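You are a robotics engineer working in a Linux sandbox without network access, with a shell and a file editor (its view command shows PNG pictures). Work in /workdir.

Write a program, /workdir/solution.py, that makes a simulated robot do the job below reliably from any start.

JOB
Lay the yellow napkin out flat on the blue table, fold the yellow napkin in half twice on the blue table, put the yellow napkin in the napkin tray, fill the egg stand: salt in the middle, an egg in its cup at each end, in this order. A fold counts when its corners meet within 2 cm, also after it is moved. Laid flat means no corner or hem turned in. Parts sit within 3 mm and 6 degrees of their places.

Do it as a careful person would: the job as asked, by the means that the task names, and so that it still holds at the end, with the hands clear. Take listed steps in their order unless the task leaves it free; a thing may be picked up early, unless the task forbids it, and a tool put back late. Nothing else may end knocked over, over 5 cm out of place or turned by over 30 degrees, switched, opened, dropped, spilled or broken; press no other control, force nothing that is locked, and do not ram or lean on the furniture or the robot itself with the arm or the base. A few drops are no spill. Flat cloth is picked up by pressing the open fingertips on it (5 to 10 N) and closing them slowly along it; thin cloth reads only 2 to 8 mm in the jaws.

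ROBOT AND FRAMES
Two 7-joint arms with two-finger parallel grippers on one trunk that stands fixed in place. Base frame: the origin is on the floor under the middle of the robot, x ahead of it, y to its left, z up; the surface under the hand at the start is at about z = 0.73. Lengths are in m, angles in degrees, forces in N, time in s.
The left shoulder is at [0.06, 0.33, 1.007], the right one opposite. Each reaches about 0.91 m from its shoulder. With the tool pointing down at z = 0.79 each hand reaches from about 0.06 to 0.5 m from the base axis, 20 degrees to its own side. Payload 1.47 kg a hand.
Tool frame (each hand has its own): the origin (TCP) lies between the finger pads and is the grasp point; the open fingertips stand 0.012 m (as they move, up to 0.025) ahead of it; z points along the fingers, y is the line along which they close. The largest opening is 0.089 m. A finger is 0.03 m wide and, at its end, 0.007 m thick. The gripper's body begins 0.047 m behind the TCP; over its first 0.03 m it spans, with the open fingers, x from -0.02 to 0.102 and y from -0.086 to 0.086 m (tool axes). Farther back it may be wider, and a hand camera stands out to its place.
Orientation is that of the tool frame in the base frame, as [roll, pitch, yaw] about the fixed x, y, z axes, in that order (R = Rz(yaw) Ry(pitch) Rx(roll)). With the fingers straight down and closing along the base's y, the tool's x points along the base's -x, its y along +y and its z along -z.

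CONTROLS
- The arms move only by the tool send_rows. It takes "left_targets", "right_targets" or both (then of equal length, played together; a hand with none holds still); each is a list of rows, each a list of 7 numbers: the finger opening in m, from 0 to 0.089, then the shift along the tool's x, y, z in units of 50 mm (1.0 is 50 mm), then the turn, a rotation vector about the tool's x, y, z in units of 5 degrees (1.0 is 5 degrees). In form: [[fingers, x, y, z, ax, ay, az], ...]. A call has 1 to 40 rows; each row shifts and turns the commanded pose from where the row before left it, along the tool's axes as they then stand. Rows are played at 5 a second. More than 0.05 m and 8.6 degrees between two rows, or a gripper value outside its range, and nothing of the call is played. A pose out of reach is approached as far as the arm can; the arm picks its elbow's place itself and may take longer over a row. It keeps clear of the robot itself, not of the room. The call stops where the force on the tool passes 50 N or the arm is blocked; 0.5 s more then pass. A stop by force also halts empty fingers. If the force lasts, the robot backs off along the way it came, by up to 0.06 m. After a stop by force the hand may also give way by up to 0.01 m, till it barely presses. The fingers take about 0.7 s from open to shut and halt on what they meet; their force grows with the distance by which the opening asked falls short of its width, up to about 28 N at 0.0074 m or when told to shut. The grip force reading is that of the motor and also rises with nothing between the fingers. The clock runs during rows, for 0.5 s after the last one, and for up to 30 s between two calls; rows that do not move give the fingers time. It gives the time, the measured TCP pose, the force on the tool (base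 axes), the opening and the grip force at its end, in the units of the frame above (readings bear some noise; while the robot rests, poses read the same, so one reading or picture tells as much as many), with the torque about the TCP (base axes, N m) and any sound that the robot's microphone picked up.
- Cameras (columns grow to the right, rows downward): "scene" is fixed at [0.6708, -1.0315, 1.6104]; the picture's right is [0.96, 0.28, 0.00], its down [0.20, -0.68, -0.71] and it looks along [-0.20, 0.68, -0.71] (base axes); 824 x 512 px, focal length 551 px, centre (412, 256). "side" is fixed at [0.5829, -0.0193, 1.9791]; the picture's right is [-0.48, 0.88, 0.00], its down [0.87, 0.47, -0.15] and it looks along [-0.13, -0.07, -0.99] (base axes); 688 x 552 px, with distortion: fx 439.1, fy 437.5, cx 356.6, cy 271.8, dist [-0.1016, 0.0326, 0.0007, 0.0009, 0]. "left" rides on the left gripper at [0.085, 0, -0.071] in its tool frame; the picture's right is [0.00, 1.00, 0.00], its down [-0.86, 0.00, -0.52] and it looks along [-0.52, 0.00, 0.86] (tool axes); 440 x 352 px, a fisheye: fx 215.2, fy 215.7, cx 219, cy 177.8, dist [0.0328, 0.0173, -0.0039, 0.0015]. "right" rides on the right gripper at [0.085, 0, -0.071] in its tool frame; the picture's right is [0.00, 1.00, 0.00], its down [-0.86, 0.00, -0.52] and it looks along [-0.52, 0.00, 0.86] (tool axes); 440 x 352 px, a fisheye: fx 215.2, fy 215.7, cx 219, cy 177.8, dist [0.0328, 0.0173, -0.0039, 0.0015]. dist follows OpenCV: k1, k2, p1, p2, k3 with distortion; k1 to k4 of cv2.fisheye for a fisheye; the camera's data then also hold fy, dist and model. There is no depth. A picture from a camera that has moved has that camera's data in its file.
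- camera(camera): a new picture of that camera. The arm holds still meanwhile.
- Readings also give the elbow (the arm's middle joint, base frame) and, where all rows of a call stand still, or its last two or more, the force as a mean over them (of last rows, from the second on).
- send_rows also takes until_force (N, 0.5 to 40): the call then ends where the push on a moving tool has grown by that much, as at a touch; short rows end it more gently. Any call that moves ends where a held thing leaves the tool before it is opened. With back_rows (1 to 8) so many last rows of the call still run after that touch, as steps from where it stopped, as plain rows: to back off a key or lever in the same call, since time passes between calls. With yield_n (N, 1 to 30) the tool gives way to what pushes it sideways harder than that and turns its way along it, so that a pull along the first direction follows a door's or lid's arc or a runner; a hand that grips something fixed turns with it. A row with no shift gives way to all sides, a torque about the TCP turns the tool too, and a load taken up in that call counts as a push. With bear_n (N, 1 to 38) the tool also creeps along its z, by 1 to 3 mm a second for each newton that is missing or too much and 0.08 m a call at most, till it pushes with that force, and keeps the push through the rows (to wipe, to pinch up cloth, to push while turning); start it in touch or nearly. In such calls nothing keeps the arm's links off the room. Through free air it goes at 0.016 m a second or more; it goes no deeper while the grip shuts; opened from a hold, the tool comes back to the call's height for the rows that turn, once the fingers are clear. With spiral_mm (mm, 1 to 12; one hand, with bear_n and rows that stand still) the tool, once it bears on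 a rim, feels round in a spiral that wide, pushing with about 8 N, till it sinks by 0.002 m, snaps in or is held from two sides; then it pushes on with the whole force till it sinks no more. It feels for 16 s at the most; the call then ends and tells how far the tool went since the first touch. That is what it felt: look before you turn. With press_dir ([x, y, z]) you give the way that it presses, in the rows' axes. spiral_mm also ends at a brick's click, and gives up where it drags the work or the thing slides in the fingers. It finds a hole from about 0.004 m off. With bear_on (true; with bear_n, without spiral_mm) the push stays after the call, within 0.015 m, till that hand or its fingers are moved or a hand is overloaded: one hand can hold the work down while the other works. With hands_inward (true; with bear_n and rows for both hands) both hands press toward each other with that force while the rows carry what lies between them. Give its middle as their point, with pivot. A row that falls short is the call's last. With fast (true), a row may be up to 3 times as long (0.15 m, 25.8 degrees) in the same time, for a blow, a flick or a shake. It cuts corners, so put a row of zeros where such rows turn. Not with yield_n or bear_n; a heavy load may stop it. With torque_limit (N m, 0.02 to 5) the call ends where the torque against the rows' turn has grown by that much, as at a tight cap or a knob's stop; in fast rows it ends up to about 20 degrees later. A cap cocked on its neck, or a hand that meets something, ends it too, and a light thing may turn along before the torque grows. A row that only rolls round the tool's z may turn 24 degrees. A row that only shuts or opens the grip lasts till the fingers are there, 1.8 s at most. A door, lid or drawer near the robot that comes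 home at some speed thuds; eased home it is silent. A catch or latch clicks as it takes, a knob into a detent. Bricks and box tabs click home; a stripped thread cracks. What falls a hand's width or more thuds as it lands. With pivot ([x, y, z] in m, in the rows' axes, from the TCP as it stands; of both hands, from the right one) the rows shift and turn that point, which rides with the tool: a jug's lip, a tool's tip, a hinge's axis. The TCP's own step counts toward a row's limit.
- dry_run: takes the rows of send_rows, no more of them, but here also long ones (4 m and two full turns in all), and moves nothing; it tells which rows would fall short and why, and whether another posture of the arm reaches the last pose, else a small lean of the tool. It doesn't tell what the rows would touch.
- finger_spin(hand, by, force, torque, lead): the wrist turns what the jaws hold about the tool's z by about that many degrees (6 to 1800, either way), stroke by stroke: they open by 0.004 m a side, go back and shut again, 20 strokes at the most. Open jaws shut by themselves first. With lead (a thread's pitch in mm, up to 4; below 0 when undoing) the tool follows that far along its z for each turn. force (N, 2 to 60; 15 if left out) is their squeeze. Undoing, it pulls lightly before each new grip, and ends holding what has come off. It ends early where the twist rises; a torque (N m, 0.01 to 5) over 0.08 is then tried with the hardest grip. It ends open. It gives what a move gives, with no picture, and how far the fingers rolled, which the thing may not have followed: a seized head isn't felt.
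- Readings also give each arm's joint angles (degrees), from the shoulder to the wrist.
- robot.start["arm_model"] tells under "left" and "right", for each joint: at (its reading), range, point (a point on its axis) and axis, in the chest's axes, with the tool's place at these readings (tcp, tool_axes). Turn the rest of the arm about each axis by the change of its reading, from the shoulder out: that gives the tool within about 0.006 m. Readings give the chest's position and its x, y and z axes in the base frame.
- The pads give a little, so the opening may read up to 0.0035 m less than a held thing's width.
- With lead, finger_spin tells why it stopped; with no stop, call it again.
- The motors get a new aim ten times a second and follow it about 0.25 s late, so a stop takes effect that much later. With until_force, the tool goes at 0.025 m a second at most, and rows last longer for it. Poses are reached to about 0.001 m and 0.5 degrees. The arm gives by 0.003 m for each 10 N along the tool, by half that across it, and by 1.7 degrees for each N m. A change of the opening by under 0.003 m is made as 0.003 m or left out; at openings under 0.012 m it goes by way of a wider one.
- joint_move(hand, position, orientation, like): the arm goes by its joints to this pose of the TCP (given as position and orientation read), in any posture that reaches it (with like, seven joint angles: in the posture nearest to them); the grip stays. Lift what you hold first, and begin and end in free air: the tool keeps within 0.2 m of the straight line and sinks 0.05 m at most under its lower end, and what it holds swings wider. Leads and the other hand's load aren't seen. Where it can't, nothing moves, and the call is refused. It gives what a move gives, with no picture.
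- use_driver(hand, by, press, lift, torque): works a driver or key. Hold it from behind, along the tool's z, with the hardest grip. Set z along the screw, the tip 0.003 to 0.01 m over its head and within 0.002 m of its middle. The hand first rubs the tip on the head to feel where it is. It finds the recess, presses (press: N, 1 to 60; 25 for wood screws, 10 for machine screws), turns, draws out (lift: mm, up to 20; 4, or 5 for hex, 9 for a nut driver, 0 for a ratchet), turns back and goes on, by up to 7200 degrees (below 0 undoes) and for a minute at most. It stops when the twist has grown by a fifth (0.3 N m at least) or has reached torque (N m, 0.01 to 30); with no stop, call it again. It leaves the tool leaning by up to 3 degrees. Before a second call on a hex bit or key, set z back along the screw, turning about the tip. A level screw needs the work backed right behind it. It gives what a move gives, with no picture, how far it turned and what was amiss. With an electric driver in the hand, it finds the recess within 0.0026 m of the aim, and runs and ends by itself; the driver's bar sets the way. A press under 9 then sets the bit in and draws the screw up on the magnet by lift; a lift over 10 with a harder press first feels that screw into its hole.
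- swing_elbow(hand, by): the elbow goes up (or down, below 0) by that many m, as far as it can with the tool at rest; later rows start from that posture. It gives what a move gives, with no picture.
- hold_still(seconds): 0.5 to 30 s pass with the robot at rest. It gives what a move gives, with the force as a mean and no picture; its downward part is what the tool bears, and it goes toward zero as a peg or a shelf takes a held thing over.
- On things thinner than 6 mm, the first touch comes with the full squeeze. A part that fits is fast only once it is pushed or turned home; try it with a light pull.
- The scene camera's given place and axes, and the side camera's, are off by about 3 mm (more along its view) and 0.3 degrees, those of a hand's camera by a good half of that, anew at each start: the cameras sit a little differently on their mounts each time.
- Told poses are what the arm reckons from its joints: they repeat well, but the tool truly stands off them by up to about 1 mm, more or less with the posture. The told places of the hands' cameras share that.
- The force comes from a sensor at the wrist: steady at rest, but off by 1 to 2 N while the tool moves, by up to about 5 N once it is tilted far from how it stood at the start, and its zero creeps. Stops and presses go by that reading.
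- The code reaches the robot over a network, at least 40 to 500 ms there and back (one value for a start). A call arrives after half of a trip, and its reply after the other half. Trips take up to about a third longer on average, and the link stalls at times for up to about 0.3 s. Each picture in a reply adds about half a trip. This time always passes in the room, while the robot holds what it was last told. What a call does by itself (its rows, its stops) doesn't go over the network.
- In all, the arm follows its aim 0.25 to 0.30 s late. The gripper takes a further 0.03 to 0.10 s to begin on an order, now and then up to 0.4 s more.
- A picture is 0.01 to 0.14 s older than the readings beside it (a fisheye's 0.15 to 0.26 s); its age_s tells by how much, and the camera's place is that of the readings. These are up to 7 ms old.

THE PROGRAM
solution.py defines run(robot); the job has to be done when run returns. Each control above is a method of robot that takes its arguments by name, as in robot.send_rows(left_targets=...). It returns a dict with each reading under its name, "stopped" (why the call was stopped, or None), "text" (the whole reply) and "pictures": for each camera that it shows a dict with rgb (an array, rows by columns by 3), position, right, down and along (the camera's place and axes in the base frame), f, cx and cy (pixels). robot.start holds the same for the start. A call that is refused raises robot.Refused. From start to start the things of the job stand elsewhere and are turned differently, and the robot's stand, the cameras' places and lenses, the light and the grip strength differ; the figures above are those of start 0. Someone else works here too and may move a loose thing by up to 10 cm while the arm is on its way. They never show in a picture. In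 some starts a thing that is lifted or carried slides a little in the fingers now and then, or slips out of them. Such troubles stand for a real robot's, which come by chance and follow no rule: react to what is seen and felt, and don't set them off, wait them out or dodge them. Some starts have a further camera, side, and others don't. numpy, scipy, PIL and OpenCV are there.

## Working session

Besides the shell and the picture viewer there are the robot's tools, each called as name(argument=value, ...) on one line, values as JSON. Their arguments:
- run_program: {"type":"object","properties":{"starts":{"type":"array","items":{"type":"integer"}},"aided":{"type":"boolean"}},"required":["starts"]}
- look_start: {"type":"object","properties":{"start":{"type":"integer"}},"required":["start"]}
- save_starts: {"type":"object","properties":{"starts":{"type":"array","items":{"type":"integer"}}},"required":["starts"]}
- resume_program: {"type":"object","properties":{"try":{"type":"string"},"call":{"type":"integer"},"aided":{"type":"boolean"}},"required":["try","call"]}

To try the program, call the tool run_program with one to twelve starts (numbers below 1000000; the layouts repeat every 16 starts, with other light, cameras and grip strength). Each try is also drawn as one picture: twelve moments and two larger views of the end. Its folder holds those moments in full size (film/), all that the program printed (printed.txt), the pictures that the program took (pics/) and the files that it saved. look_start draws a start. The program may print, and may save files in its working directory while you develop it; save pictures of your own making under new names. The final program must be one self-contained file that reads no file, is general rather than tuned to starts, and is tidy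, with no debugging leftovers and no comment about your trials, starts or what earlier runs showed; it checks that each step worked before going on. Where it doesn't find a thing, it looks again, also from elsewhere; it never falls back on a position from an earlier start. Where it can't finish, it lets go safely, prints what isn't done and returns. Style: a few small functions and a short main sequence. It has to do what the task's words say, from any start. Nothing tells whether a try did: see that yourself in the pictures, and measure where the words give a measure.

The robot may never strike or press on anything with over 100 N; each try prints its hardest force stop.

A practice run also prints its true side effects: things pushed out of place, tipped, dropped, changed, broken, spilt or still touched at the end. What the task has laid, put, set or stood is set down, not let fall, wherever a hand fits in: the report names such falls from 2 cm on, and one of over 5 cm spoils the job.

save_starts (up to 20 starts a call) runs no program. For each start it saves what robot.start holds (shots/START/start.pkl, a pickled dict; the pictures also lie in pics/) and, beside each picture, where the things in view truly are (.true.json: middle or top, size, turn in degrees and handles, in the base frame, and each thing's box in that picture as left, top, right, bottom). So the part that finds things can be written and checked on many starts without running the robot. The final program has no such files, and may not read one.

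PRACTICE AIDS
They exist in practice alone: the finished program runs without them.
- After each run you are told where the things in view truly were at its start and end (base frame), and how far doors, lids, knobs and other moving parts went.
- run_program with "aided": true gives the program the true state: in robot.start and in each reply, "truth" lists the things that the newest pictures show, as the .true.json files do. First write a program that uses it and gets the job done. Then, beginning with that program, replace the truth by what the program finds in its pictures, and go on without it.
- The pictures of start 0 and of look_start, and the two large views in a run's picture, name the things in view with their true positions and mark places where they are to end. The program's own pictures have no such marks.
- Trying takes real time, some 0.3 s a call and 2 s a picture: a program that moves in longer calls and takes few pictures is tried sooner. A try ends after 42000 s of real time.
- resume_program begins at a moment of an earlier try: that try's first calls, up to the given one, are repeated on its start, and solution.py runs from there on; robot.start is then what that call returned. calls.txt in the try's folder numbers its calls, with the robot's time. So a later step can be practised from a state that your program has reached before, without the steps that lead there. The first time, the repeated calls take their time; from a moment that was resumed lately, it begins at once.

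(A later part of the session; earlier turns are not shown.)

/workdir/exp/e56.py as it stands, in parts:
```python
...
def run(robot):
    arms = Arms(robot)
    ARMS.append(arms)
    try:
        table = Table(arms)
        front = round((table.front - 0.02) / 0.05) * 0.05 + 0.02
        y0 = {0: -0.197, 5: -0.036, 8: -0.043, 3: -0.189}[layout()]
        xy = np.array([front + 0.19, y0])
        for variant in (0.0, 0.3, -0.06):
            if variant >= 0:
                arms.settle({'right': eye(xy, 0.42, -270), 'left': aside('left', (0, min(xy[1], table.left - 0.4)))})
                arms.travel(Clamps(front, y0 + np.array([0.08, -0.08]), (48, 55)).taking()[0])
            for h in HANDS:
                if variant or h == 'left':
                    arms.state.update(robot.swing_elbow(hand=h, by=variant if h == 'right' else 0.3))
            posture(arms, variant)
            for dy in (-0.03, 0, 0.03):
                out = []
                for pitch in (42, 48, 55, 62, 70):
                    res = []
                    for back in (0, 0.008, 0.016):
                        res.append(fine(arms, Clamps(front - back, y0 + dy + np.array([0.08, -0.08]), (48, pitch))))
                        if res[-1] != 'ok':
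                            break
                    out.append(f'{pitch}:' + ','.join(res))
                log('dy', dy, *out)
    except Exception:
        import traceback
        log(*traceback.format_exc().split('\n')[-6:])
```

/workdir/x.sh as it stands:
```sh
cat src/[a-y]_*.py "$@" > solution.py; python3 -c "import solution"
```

```bash
cd /workdir; cat src/c_vision.py src/d_things.py
```

```text
# ---------------------------------------------------------------- pictures

def project(pic, points):
    """Pixel (column, row) of base-frame points in a hand camera's fisheye picture."""
    v = np.asarray(points, float) - pic['position']
    x, y, z = v @ pic['right'], v @ pic['down'], v @ pic['along']
    r = np.maximum(np.hypot(x, y), 1e-9)
    angle = np.arctan2(r, z)
    scale = angle * np.polyval([*pic['dist'][::-1], 1], angle ** 2) / r
    return np.stack([pic['cx'] + pic['f'] * scale * x, pic['cy'] + pic['fy'] * scale * y], -1) - 0.5


def log_colours(pic):
    r, g, b = np.log(cv2.GaussianBlur(pic['rgb'].astype(np.float32), (0, 0), 0.6) + 4).transpose(2, 0, 1)
    return np.dstack([r - g, g - b, g])


def table_hue(pic):
    """Redness and yellowness of the table, the bluest wide surface in a picture from well above it."""
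    upper = log_colours(pic)[:210, 60:380].reshape(-1, 3)
    upper = upper[upper[:, 2] > np.log(55), :2]
    return np.median(upper[upper.sum(1) < np.percentile(upper.sum(1), 10) + 0.15], 0)


def tints(pic):
    """Per pixel, against the table's blue: redness, yellowness and brightness (log ratios)."""
    colours = log_colours(pic)
    upper = colours[:210, 60:380].reshape(-1, 3)
    off = np.abs(upper[:, :2] - pic['hue']).sum(1) + (upper[:, 2] < np.log(55))
    return colours - np.r_[pic['hue'], np.median(upper[off <= max(0.08, np.percentile(off, 3)), 2])].astype(np.float32)


class Overhead:
    """A picture laid onto a level plane: rows run along x, columns along y."""

    def __init__(self, pic, centre, half, z=TABLE, cell=0.001):
        self.cell, self.origin, self.z, self.lens = cell, np.asarray(centre[:2]) - half, z, pic['position']
        self.pic = pic  # debug
        count = np.round(2 * np.broadcast_to(half, 2) / cell).astype(int)
        self.xy = self.origin + cell * np.moveaxis(np.indices(count), 0, -1)
        self.uv = project(pic, np.dstack([self.xy, np.full(count, z)])).astype(np.float32)
        self.red, self.yellow, self.light = cv2.remap(tints(pic), self.uv, None, cv2.INTER_LINEAR,
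                                                      borderValue=(0, 0, -9)).transpose(2, 0, 1)

    def sample(self, image, xy):
        return ndimage.map_coordinates(image, np.moveaxis((xy - self.origin) / self.cell, -1, 0), order=1)

    def silhouette(self, points):
        """The polygon, counterclockwise, that a convex body covers in this view."""
        rays = points - self.lens
        flat = (self.lens + rays * (self.z - self.lens[2]) / rays[:, 2:])[:, :2]
        return flat[cv2.convexHull(flat.astype(np.float32), returnPoints=False)[:, 0]]

    def covered(self, polygon, margin=0.0):
        mask = np.zeros(self.red.shape, np.uint8)
        cv2.fillPoly(mask, [np.round((polygon - self.origin) / self.cell).astype(np.int32)[:, ::-1]], 1)
        return morph(mask, cv2.MORPH_DILATE, round(margin / self.cell))


def disc(radius):
    return cv2.getStructuringElement(cv2.MORPH_ELLIPSE, (2 * radius + 1,) * 2)


def morph(mask, operation, radius):
    return cv2.morphologyEx(mask.astype(np.uint8), operation, disc(radius)) > 0


def napkin_mask(view, things=()):
    """The yellow cloth with its white stripes, which these things beside it must not be taken for."""
    yellow = morph((view.yellow > 0.42) & (view.yellow > 1.6 * view.red) & (view.light > -1.2), cv2.MORPH_OPEN, 2)
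    wood = morph((view.red > 0.33) & (view.yellow < 1.35 * view.red), cv2.MORPH_OPEN, 4)
    pale = (view.red + view.yellow > 0.25) & (view.light > -0.7) & ~morph(wood, cv2.MORPH_DILATE, 3)
    for thing in things:
        pale &= ~view.covered(view.silhouette(thing.body()), 0.005) | (thing.kind == 'tray')
    rim = view.red + view.yellow > 0.45 * cv2.dilate(view.red + view.yellow, disc(3))
    mask = morph(yellow | (pale & rim & morph(yellow, cv2.MORPH_DILATE, 16)), cv2.MORPH_CLOSE, 2)
    labels, count = ndimage.label(morph(mask, cv2.MORPH_OPEN, 1))
    if count == 0:
        return mask
    return ndimage.binary_fill_holes(labels == 1 + np.argmax(ndimage.sum(yellow, labels, range(1, count + 1))))


def trace(view, mask):
    """The mask's outline in the base frame, counterclockwise, a point every millimetre."""
    ring = max(cv2.findContours(mask.astype(np.uint8), cv2.RETR_EXTERNAL, cv2.CHAIN_APPROX_NONE)[0], key=len)
    ring = ndimage.gaussian_filter1d(view.origin + view.cell * ring[:, 0, ::-1], 1.2, axis=0, mode='wrap')
    ring = ring if cv2.contourArea(ring.astype(np.float32), True) > 0 else ring[::-1]
    return resample(ring)


def resample(polygon, count=None):
    """Evenly spaced points round a polygon: so many, or one every millimetre."""
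    closed = np.r_[polygon, polygon[:1]]
    way = np.r_[0, np.cumsum(np.linalg.norm(np.diff(closed, axis=0), axis=1))]
    stops = np.linspace(0, way[-1], count or max(3, round(way[-1] / 0.001)), endpoint=False)
    return np.stack([np.interp(stops, way, closed[:, k]) for k in (0, 1)], 1)


def cross(a, b):
    return a[..., 0] * b[..., 1] - a[..., 1] * b[..., 0]

# ---------------------------------------------------------------- finding the rigid things

BLOCKS = {'tray': (0.245, 0.245, 0.028), 'stand': (0.192, 0.068, 0.02), 'holder': (0.128, 0.056, 0.02)}
PROFILES = {                                              # (radius, height) from the foot up
    'cup': [(0.018, 0), (0.018, 0.008), (0.009, 0.014), (0.009, 0.019), (0.019, 0.026), (0.0235, 0.035), (0.025, 0.047)],
    'salt': [(0.014, 0), (0.0155, 0.002), (0.0155, 0.048), (0.011, 0.052), (0.011, 0.061)],
    'egg': [(0.021 * np.sin(t) * (1 + 0.1 * np.cos(t)), 0.028 * (1 - np.cos(t))) for t in np.linspace(0, np.pi, 21)]}
RADIUS = {'cup': 0.025, 'egg': 0.021, 'salt': 0.0155}
WIDEST = {'cup': 0.047, 'egg': 0.028, 'salt': 0.049}      # height of the outline that is seen from above
WAIST = {'cup': 0.045, 'egg': 0.025, 'salt': 0.038}       # where the pads take a thing
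LYING_TILT = {'cup': 80, 'egg': 92, 'salt': 90}
SEATS = {('holder', 'egg'): TABLE + 0.004, ('stand', 'salt'): TABLE + 0.0105,
         ('stand', 'cup'): TABLE + 0.0105, ('stand', 'egg'): TABLE + 0.035}
CIRCLE = np.array([heading(a) for a in range(0, 360, 4)])


def box(centre, size, yaw):
    a, b = heading(yaw) * size[0] / 2, heading(yaw + 90) * size[1] / 2
    return np.asarray(centre[:2]) + np.array([a + b, b - a, -a - b, a - b])


BODIES = {**{kind: np.array([at(r * way, z) for r, z in rings for way in CIRCLE[::3]]) for kind, rings in PROFILES.items()},
          **{kind: np.array([at(p, z) for p in box((0, 0), size, 0) for z in (0, size[2])]) for kind, size in BLOCKS.items()}}


def height(kind):
    return BODIES[kind][:, 2].max()


class Thing:
    """A thing's kind and the place of its waist. A lying thing's yaw is the way in which its top lies."""

    def __init__(self, kind, xy, yaw=0.0, foot=TABLE, lying=False):
        self.kind, self.xy, self.yaw, self.foot, self.lying = kind, np.array(xy, float), yaw, foot, lying

    def axes(self):
        return turn(UP, self.yaw) @ turn((0, 1, 0), LYING_TILT[self.kind] if self.lying else 0)

    def waist(self):
        return at(self.xy, self.foot + (RADIUS[self.kind] if self.lying else WAIST.get(self.kind, 0)))

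    def body(self):
        return (BODIES[self.kind] - UP * WAIST.get(self.kind, 0)) @ self.axes().T + self.waist()

    def top(self):
        return self.foot + (2 * RADIUS[self.kind] if self.lying else height(self.kind))

    def gap(self, points):
        """Distance of points on the table from this thing."""
        if self.kind in BLOCKS:
            return gap(box(self.xy, BLOCKS[self.kind], self.yaw), points)
        if self.lying:
            middle = self.xy + heading(self.yaw) * (height(self.kind) / 2 - WAIST[self.kind])
            return gap(box(middle, (height(self.kind), 2 * RADIUS[self.kind]), self.yaw), points)
        return np.linalg.norm(points - self.xy, axis=-1) - RADIUS[self.kind]


def gap(polygon, points):
    """Distance of points from a convex counterclockwise polygon; below 0 inside it."""
    edges = np.roll(polygon, -1, 0) - polygon
    offsets = np.asarray(points)[..., None, :] - polygon
    share = np.clip((offsets * edges).sum(-1) / (edges ** 2).sum(-1), 0, 1)
    distance = np.linalg.norm(offsets - share[..., None] * edges, axis=-1).min(-1)
    return np.where((cross(edges, offsets) > 0).all(-1), -distance, distance)


def ramp(value, low, high):
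    return np.clip((value - low) / (high - low), 0, 1)


def likeness(view, kind):
    """How much each place in the view has this kind's colour, from 0 to 1."""
    red, yellow, light = view.red, view.yellow, view.light
    brown = ramp(red, 0.1, 0.35) * ramp(yellow - 1.35 * red, 0.25, 0.05)
    pale = ramp(light, -0.55, -0.25) * ramp(red, 0.38, 0.28) * ramp(yellow, 0.45, 0.33)

    def with_gloss(blue):
        shine = cv2.morphologyEx(light, cv2.MORPH_TOPHAT, disc(5))
        return np.maximum(blue, ramp(shine, 0.15, 0.35) * ramp(red, 0.3, 0.2) * cv2.dilate(blue, disc(7)))
    return {'tray': lambda: brown * ramp(light, -1.6, -1.1) * ramp(yellow - red, -0.15, 0),
            'stand': lambda: brown * ramp(light, -0.1, -0.45),
            'egg': lambda: ramp(red, 0.2, 0.36) * ramp(yellow - red, 0.22, 0.1) * ramp(light, -0.65, -0.35),
            'holder': lambda: ramp(yellow, 0.04, 0.17) * ramp(light, -1.1, -0.8) * ramp(yellow - red, 0.25, 0.15),
            'salt': lambda: pale * ramp(red + yellow, 0.05, 0.2),
            'cup': lambda: with_gloss(ramp(-yellow, 0.03, 0.2) * ramp(light, -2.2, -1.7) * ramp(light, 0.1, -0.2))}[kind]()


def spot(view, colour, kind, allowed):
    """How well a patch of this colour has the kind's size and shape at best, and the thing at that place in the view."""
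    shrink = lambda image: cv2.resize(image.astype(np.float32), None, fx=0.25, fy=0.25, interpolation=cv2.INTER_AREA)
    xy, colour, allowed = shrink(view.xy), shrink(colour), shrink(allowed) > 0.5
    half = int(max(BLOCKS.get(kind, [0.05])) * 0.71 / (4 * view.cell)) + 4
    offsets = 4 * view.cell * (np.moveaxis(np.indices((2 * half + 1,) * 2), 0, -1) - half)
    choices = []
    for yaw in range(0, {'tray': 90, 'stand': 180, 'holder': 180}.get(kind, 1), 5):
        distance = Thing(kind, (0, 0), yaw).gap(offsets)
        inside, around = distance < 0, (distance > 0.006) & (distance < 0.016)
        score = allowed * cv2.filter2D(colour, -1, inside / inside.sum() - 0.6 * around / around.sum(), borderType=cv2.BORDER_CONSTANT)
        choices.append((score.max(), Thing(kind, xy.reshape(-1, 2)[score.argmax()], yaw)))
    return best(choices)


def climb(merit, start, steps):
    """The highest merit near these values, and the values that give it."""
    count = len(start)
    result = optimize.minimize(lambda v: -merit(start + v * steps), np.zeros(count), method='Nelder-Mead', options=dict(
        initial_simplex=np.r_[np.zeros((1, count)), np.eye(count)] - 0.25, xatol=0.03, fatol=1e-3))
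    return -result.fun, start + result.x * steps


def normals(ring):
    along = np.roll(ring, -1, 0) - np.roll(ring, 1, 0)
    return along[:, ::-1] * [1, -1] / np.linalg.norm(along, axis=1, keepdims=True)


def refine(view, colour, thing):
    """The thing shifted and turned till its silhouette lies on the colour's border, with the contrast there."""
    def placed(pose):
        return Thing(thing.kind, pose[:2], pose[2], thing.foot, thing.lying)

    def contrast(pose):
        ring = resample(view.silhouette(placed(pose).body()), 120)
        steps = normals(ring) * depth * np.array([0.3, 0.65, 1])[:, None, None]
        return np.mean(view.sample(colour, ring - steps) - view.sample(colour, ring + steps))
    pose = np.r_[thing.xy, thing.yaw]
    for depth in (0.009, 0.003):
        merit, pose = climb(contrast, pose, depth * np.array([0.5, 0.5, 400]))
    return merit, placed(pose)


def settle(view, colour, rough, others):
    """Turns a place in the view into one on the table, or in a hole of the holder or the stand."""
    def standing_on(foot):
        shift = (view.lens[:2] - rough.xy) * (foot + 0.6 * height(rough.kind) - view.z) / (view.lens[2] - view.z)
        return Thing(rough.kind, rough.xy + shift, rough.yaw, foot)
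    seats = [(hole, SEATS[block.kind, rough.kind]) for block in others if (block.kind, rough.kind) in SEATS for hole in holes(block)]
    foot = next((foot for hole, foot in seats if np.linalg.norm(standing_on(foot).xy - hole) < 0.018), TABLE)
    return refine(view, colour, standing_on(foot))[1]


def holes(block):
    return [block.xy + offset * heading(block.yaw % 180) for offset in {'holder': (-0.037, 0.037), 'stand': (0, -0.064, 0.064)}[block.kind]]


def find(view, kinds, allowed, known=()):
    """Finds these kinds one after the other, each in what the earlier ones leave unexplained."""
    found = list(known)
    napkin = morph(napkin_mask(view), cv2.MORPH_DILATE, 3)
    for kind in kinds:
        colour = likeness(view, kind) * ~napkin * (allowed | (kind != 'tray'))
        rest = colour.copy()
        for other in found:
            if (other.kind, kind) not in SEATS and not ({kind, other.kind} == {'egg', 'cup'} and other.foot > TABLE):
                rest[view.covered(view.silhouette(other.body()), 0.003)] = 0
        match, thing = spot(view, rest, kind, allowed)
        if match > (0.2 if kind == 'stand' else 0.3):
            found.append(settle(view, rest if kind == 'salt' else colour, thing, found))
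    return found[len(known):]


def colour_planes(view):
    return np.stack([2 * view.red, 2 * view.yellow, view.light])


def fit_outline(view, ring, pose):
    """Lays a closed outline onto the view's edges; gives how much of it lies on them, and its x, y and yaw."""
    ring, outward = ring @ [1, 1j], normals(ring) @ [1, 1j]
    grid = np.mgrid[-1:1:13j, -1:1:13j, -1:1:7j].reshape(3, -1).T
    for blur, reach, swing in ((0.002, 0.014, 45), (0.001, 0.004, 12), (0.0007, 0.0015, 4)):
        size = blur / view.cell
        slopes = sum(way * size * ndimage.gaussian_filter(colour_planes(view), (0, size, size), order) for way, order in ((1, (0, 1, 0)), (1j, (0, 0, 1))))
        slopes *= ~morph(view.light < -3.5, cv2.MORPH_DILATE, round(3 * size) + 3)
        poses = pose + grid * (reach, reach, swing)
        spin = np.exp(1j * np.radians(poses[:, 2:]))
        cells = np.round(((poses[:, :2] - view.origin) @ [[1], [1j]] + spin * ring) / view.cell)
        across = (slopes[:, cells.real.astype(int), cells.imag.astype(int)] / (spin * outward)).real
        merit = np.tanh(np.linalg.norm(across, axis=0) / 0.14).mean(1)
        pose = poses[merit.argmax()]
    return merit.max(), pose


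def fit_circle(pic, xy, z, radius):
    """How clearly a level circle shows near this place, and its centre."""
    view = Overhead(pic, xy, 0.06, z, 0.0005)
    merit, pose = fit_outline(view, radius * CIRCLE, np.r_[xy, 0])
    rings = (radius + np.arange(-0.004, 0.003, 0.0005))[:, None, None] * CIRCLE
    sharpness = lambda centre: sum((np.diff(view.sample(plane, centre + rings).mean(1)) ** 2).sum() for plane in colour_planes(view))
    return merit, climb(sharpness, pose[:2], 0.0015)[1]


def fit_from_above(pic, rough, floor):
    """The thing fitted closely, standing where it was seen or lying on this floor, with the merit of the fit."""
    kind, lowered = rough.kind, height(rough.kind) / 2 - WAIST[rough.kind]
    merit, centre = fit_circle(pic, rough.xy, rough.foot + WIDEST[kind], RADIUS[kind])
    choices = [(merit + 0.06, Thing(kind, centre, foot=rough.foot))]
    view = Overhead(pic, rough.xy, 0.06, floor + RADIUS[kind] + 0.002, 0.0005)
    side = np.array(PROFILES[kind])[:, ::-1] - (height(kind) / 2, 0)
    for yaw in range(0, 360, 90):
        merit, pose = fit_outline(view, resample(np.r_[side * (1, -1), side[::-1]], 90), np.r_[rough.xy, yaw])
        choices.append((merit, Thing(kind, pose[:2] - lowered * heading(pose[2]), pose[2], floor, lying=True)))
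    return best(choices)


def table_edges(pic):
    """The x of the table's front edge and the y of its left edge."""
    view = Overhead(pic, (0.5, 0.1), np.array([0.35, 0.5]), cell=0.002)
    blue, napkin = (np.abs(view.red + view.yellow) < 0.16) & (view.light > -0.8), morph(napkin_mask(view), cv2.MORPH_DILATE, 1)
    labels, count = ndimage.label(morph(blue, cv2.MORPH_OPEN, 2) | napkin)
    if count == 0:
        raise Failed('the blue table is not in view')
    table = (labels == np.bincount(labels[labels > 0]).argmax()) & (morph(blue, cv2.MORPH_OPEN, 7) | napkin)
    front = np.percentile(table.argmax(0)[table.any(0)], 40)
    left = np.percentile((table.shape[1] - 1 - table[:, ::-1].argmax(1))[table.any(1)], 80)
    return view.origin + view.cell * np.array([front + 3, left])
```

```bash
cd /workdir; sed -e "s/y0 = {0: -0.197.*/y0 = -0.197/" -e "s/for dy in (-0.03, 0, 0.03):/for dy in (-0.02, 0, 0.02, 0.045):/" -e "s/for variant in (0.0, 0.3, -0.06):/for variant in (0.0, 0.3):/" exp/e56.py > exp/e57.py; sh x.sh exp/e57.py; grep -n "y0\|dy in\|variant in" exp/e57.py; grep -v "changed by as much" runs/054_start112/log.txt | grep -n "PATCH\|OVERHANG\|FOLD\|SHORT\|CANNOT\|STOP" | cut -c1-330
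```

```text
24:        y0 = -0.197
25:        xy = np.array([front + 0.19, y0])
26:        for variant in (0.0, 0.3):
29:                arms.travel(Clamps(front, y0 + np.array([0.08, -0.08]), (48, 55)).taking()[0])
34:            for dy in (-0.02, 0, 0.02, 0.045):
39:                        res.append(fine(arms, Clamps(front - back, y0 + dy + np.array([0.08, -0.08]), (48, pitch))))
4:  12.7 PATCH [0.457, -0.19] 0 front 0.272 tray [0.4272, -0.5352] 5.762
107: 415.7 FOLD out 0.040 lane [0.2685, -0.19] 0 span 0.281
129: 464.1 OVERHANG -6.448 [0.2685, -0.19] [[0.2898, -0.1249], [0.3078, -0.2848], [0.6401, -0.2512], [0.6221, -0.0913]]
135: 478.2 FOLD out 0.045 {'left': 48, 'right': 55} [0.2505, -0.1966] span 0.085
139: 490.8 SHORT {'left': [-0.005, -0.009, 0.002], 'right': [-0.006, 0.006, -0.02]} ["right hand out of reach, approached as far as the arm can: row 5 (row 5: the arm would meet the robot's body; short by 0.004 m and 0.0 degrees)"]
142: 492.1 SHORT {'left': [-0.031, -0.03, -0.089], 'right': [-0.031, 0.039, -0.11]} ["right hand out of reach, approached as far as the arm can: row 1 (row 1: the arm would meet the robot's body; short by 0.014 m and 0.0 degrees)"]
147: 495.2 FOLD out 0.045 {'left': 48, 'right': 55} [0.2505, -0.197] span 0.086
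151: 508.0 SHORT {'left': [-0.005, -0.01, 0.002], 'right': [-0.005, 0.01, -0.017]} ["right hand out of reach, approached as far as the arm can: row 7 (row 7: the arm would meet the robot's body; short by 0.005 m and 0.0 degrees)"]
154: 509.3 SHORT {'left': [-0.031, -0.035, -0.091], 'right': [-0.03, 0.047, -0.111]} ["right hand out of reach, approached as far as the arm can: row 1 (row 1: the arm would meet the robot's body; short by 0.014 m and 0.0 degrees)"]
161: 516.9 FOLD out 0.045 {'left': 48, 'right': 55} [0.2505, -0.196] span 0.086
165: 529.8 SHORT {'left': [-0.005, -0.01, 0.002], 'right': [-0.005, 0.003, -0.02]} ["right hand out of reach, approached as far as the arm can: row 5 (row 5: the arm would meet the robot's body; short by 0.005 m and 0.0 degrees)"]
172: 535.5 FOLD out 0.045 {'left': 48, 'right': 55} [0.2495, -0.196] span 0.086
176: 548.3 SHORT {'left': [-0.005, -0.01, 0.002], 'right': [-0.006, 0.006, -0.02]} ["right hand out of reach, approached as far as the arm can: row 5 (row 5: the arm would meet the robot's body; short by 0.004 m and 0.0 degrees)"]
179: 550.2 SHORT {'left': [-0.031, -0.031, -0.089], 'right': [-0.031, 0.043, -0.115]} ["right hand out of reach, approached as far as the arm can: row 1 (row 1: the arm would meet the robot's body; short by 0.02 m and 0.0 degrees)"]
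```

run_program(starts=[0], aided=true)

```text
start 0: the program ran to its end; ended at 71 s after 118 calls; force stops 0; side effects: none; picture: runs/057_start0/film.png
truly, at the start (base frame, m): yellow napkin middle [0.49, -0.239, 0.754], its own corners [[0.557, -0.243, 0.731], [0.499, -0.328, 0.733], [0.45, -0.306, 0.731], [0.51, -0.154, 0.731]], 19% lying open; blue table top [0.551, -0.215, 0.73], turned -90.0 degrees; tray top [0.43, -0.536, 0.736], turned -84.0 degrees; egg cup middle [0.474, 0.206, 0.753], turned -118.0 degrees; boiled egg middle [0.346, 0.148, 0.762], turned -98.0 degrees; egg cup middle [0.442, -0.053, 0.753], turned 177.0 degrees; boiled egg middle [0.454, 0.088, 0.758], turned -89.0 degrees; salt shaker middle [0.361, -0.059, 0.76], turned 162.0 degrees; pulp egg holder middle [0.341, 0.111, 0.74], turned -98.0 degrees; egg stand middle [0.565, 0.12, 0.74], turned -90.0 degrees; napkin tray middle [0.43, -0.536, 0.744], turned -84.0 degrees
truly, at the end (base frame, m): yellow napkin middle [0.49, -0.239, 0.754], its own corners [[0.557, -0.243, 0.731], [0.499, -0.328, 0.733], [0.45, -0.306, 0.731], [0.51, -0.154, 0.731]], 19% lying open; blue table top [0.551, -0.215, 0.73], turned -90.0 degrees; tray top [0.43, -0.536, 0.736], turned -84.0 degrees; egg cup middle [0.474, 0.206, 0.753], turned -118.0 degrees; boiled egg middle [0.346, 0.148, 0.762], turned -98.0 degrees; egg cup middle [0.442, -0.053, 0.753], turned 177.0 degrees; boiled egg middle [0.454, 0.088, 0.758], turned -89.0 degrees; salt shaker middle [0.361, -0.059, 0.76], turned 162.0 degrees; pulp egg holder middle [0.341, 0.111, 0.74], turned -98.0 degrees; napkin tray middle [0.43, -0.536, 0.744], turned -84.0 degrees; egg stand middle [0.565,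 0.12, 0.74], turned -90.0 degrees
truly, parts that move: radio tuning knob turns from 0 (shut) to 270 (open) degrees: 0 at the start, 0 to 0 on the way, 0 at the end; radio volume knob turns from 0 (shut) to 270 (open) degrees: 0 at the start, 0 to 0 on the way, 0 at the end; terrace window handle turns from 0 (shut) to 90 (open) degrees: 0 at the start, 0 to 0 on the way, 0 at the end
```

```bash
cd /workdir; grep -v "changed by as much" runs/057_start0/log.txt | cut -c1-260; grep -h "PATCH" runs/054_*/log.txt | cut -c1-200; for d in runs/054_*; do echo $d; grep "FOLD out.*left" $d/log.txt | cut -c1-120; done
```

```text
  15.0 POSTURE 0.000 [39, 4, 20, 140, 88, 25, -18] [36, -51, -65, 166, -14, 60, 1] [0.105, 0.27, 1.295] [-0.083, -0.494, 1.21]
  15.0 dy -0.020 42:ok,ok,ok 48:ok,ok,ok 55:ok,ok,ok 62:ok,ok,ok 70:ok,ok,r21/30shou
  15.0 dy 0 42:ok,ok,ok 48:ok,ok,ok 55:ok,ok,ok 62:ok,ok,ok 70:ok,ok,r6/30body
  15.0 dy 0.020 42:ok,ok,ok 48:ok,ok,ok 55:ok,ok,ok 62:ok,ok,ok 70:ok,ok,r6/30body
  15.0 dy 0.045 42:ok,ok,ok 48:ok,ok,ok 55:ok,ok,r23/31body 62:ok,ok,r8/31body 70:ok,ok,r8/32shou
  50.6 POSTURE 0.300 [39, 5, 20, 140, 88, 25, -18] [1, -28, -23, 165, 23, 63, -29] [0.106, 0.27, 1.295] [-0.035, -0.352, 1.288]
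  50.6 dy -0.020 42:ok,ok,ok 48:ok,ok,ok 55:ok,r19/28body 62:r16/28body 70:ok,ok,r21/30shou
  50.6 dy 0 42:ok,ok,ok 48:ok,ok,r20/28body 55:r18/27body 62:ok,ok,ok 70:ok,ok,r6/30body
  50.6 dy 0.020 42:ok,ok,ok 48:r19/28body 55:r6/28body 62:ok,ok,ok 70:ok,r6/30body
  50.6 dy 0.045 42:ok,r25/30body 48:r24/30body 55:ok,ok,r23/31body 62:ok,ok,r8/31body 70:ok,r8/32body
  12.7 PATCH [0.457, -0.19] 0 front 0.272 tray [0.4272, -0.5352] 5.762
  12.7 PATCH [0.501, -0.072] 0 front 0.316 tray [0.6018, -0.3894] -0.840
  13.1 PATCH [0.507, -0.182] 0 front 0.322 tray [0.6041, -0.5186] 85.341
  10.9 PATCH [0.599, -0.105] 0 front 0.414 tray [0.7147, -0.4254] 14.534
  10.5 PATCH [0.497, -0.045] -12 front 0.272 tray [0.4559, -0.3655] 62.707
  13.2 PATCH [0.585, -0.099] -8 front 0.370 tray [0.564, -0.4069] 77.103
  18.5 PATCH [0.459, -0.034] 0 front 0.274 tray [0.5626, -0.3648] 0.556
  12.4 PATCH [0.505, -0.059] 0 front 0.320 tray [0.5736, -0.3697] 0.627
  12.9 PATCH [0.553, -0.182] 0 front 0.368 tray [0.6336, -0.5081] 85.376
  12.6 PATCH [0.601, 0.0] 0 front 0.416 tray [0.6788, -0.3331] 70.493
  14.4 PATCH [0.549, -0.03] 0 front 0.364 tray [0.6502, -0.3938] 24.129
  12.9 PATCH [0.555, -0.114] 0 front 0.370 tray [0.6543, -0.476] 56.007
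runs/054_start112
 478.2 FOLD out 0.045 {'left': 48, 'right': 55} [0.2505, -0.1966] span 0.085
 495.2 FOLD out 0.045 {'left': 48, 'right': 55} [0.2505, -0.197] span 0.086
 516.9 FOLD out 0.045 {'left': 48, 'right': 55} [0.2505, -0.196] span 0.086
 535.5 FOLD out 0.045 {'left': 48, 'right': 55} [0.2495, -0.196] span 0.086
runs/054_start114
 317.7 FOLD out 0.045 {'left': 48, 'right': 55} [0.2965, -0.08] span 0.080
runs/054_start115
 219.2 FOLD out 0.045 {'left': 48, 'right': 55} [0.3055, -0.188] span 0.086
 238.6 FOLD out 0.045 {'left': 48, 'right': 55} [0.3055, -0.1888] span 0.084
 252.6 FOLD out 0.045 {'left': 48, 'right': 55} [0.3055, -0.1891] span 0.084
 490.2 FOLD out 0.045 {'left': 48, 'right': 55} [0.3055, -0.1895] span 0.075
runs/054_start116
 353.7 FOLD out 0.045 {'left': 48, 'right': 55} [0.4015, -0.111] span 0.088
runs/054_start117
 305.4 FOLD out 0.045 {'left': 48, 'right': 55} [0.2515, -0.0362] span 0.086
runs/054_start118
 503.5 FOLD out 0.045 {'left': 48, 'right': 55} [0.3535, -0.089] span 0.082
runs/054_start120
 233.6 FOLD out 0.045 {'left': 48, 'right': 55} [0.2495, -0.043] span 0.080
 459.0 FOLD out 0.045 {'left': 48, 'right': 55} [0.2495, -0.0411] span 0.088
runs/054_start121
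 286.4 FOLD out 0.045 {'left': 48, 'right': 55} [0.2995, -0.0635] span 0.087
runs/054_start122
 525.6 FOLD out 0.045 {'left': 48, 'right': 55} [0.3535, -0.1828] span 0.088
runs/054_start124
 254.4 FOLD out 0.045 {'left': 48, 'right': 55} [0.3995, -0.009] span 0.086
runs/054_start126
 344.6 FOLD out 0.045 {'left': 48, 'right': 55} [0.3485, -0.0415] span 0.079
runs/054_start127
 352.5 FOLD out 0.045 {'left': 48, 'right': 55} [0.3515, -0.1225] span 0.087
```

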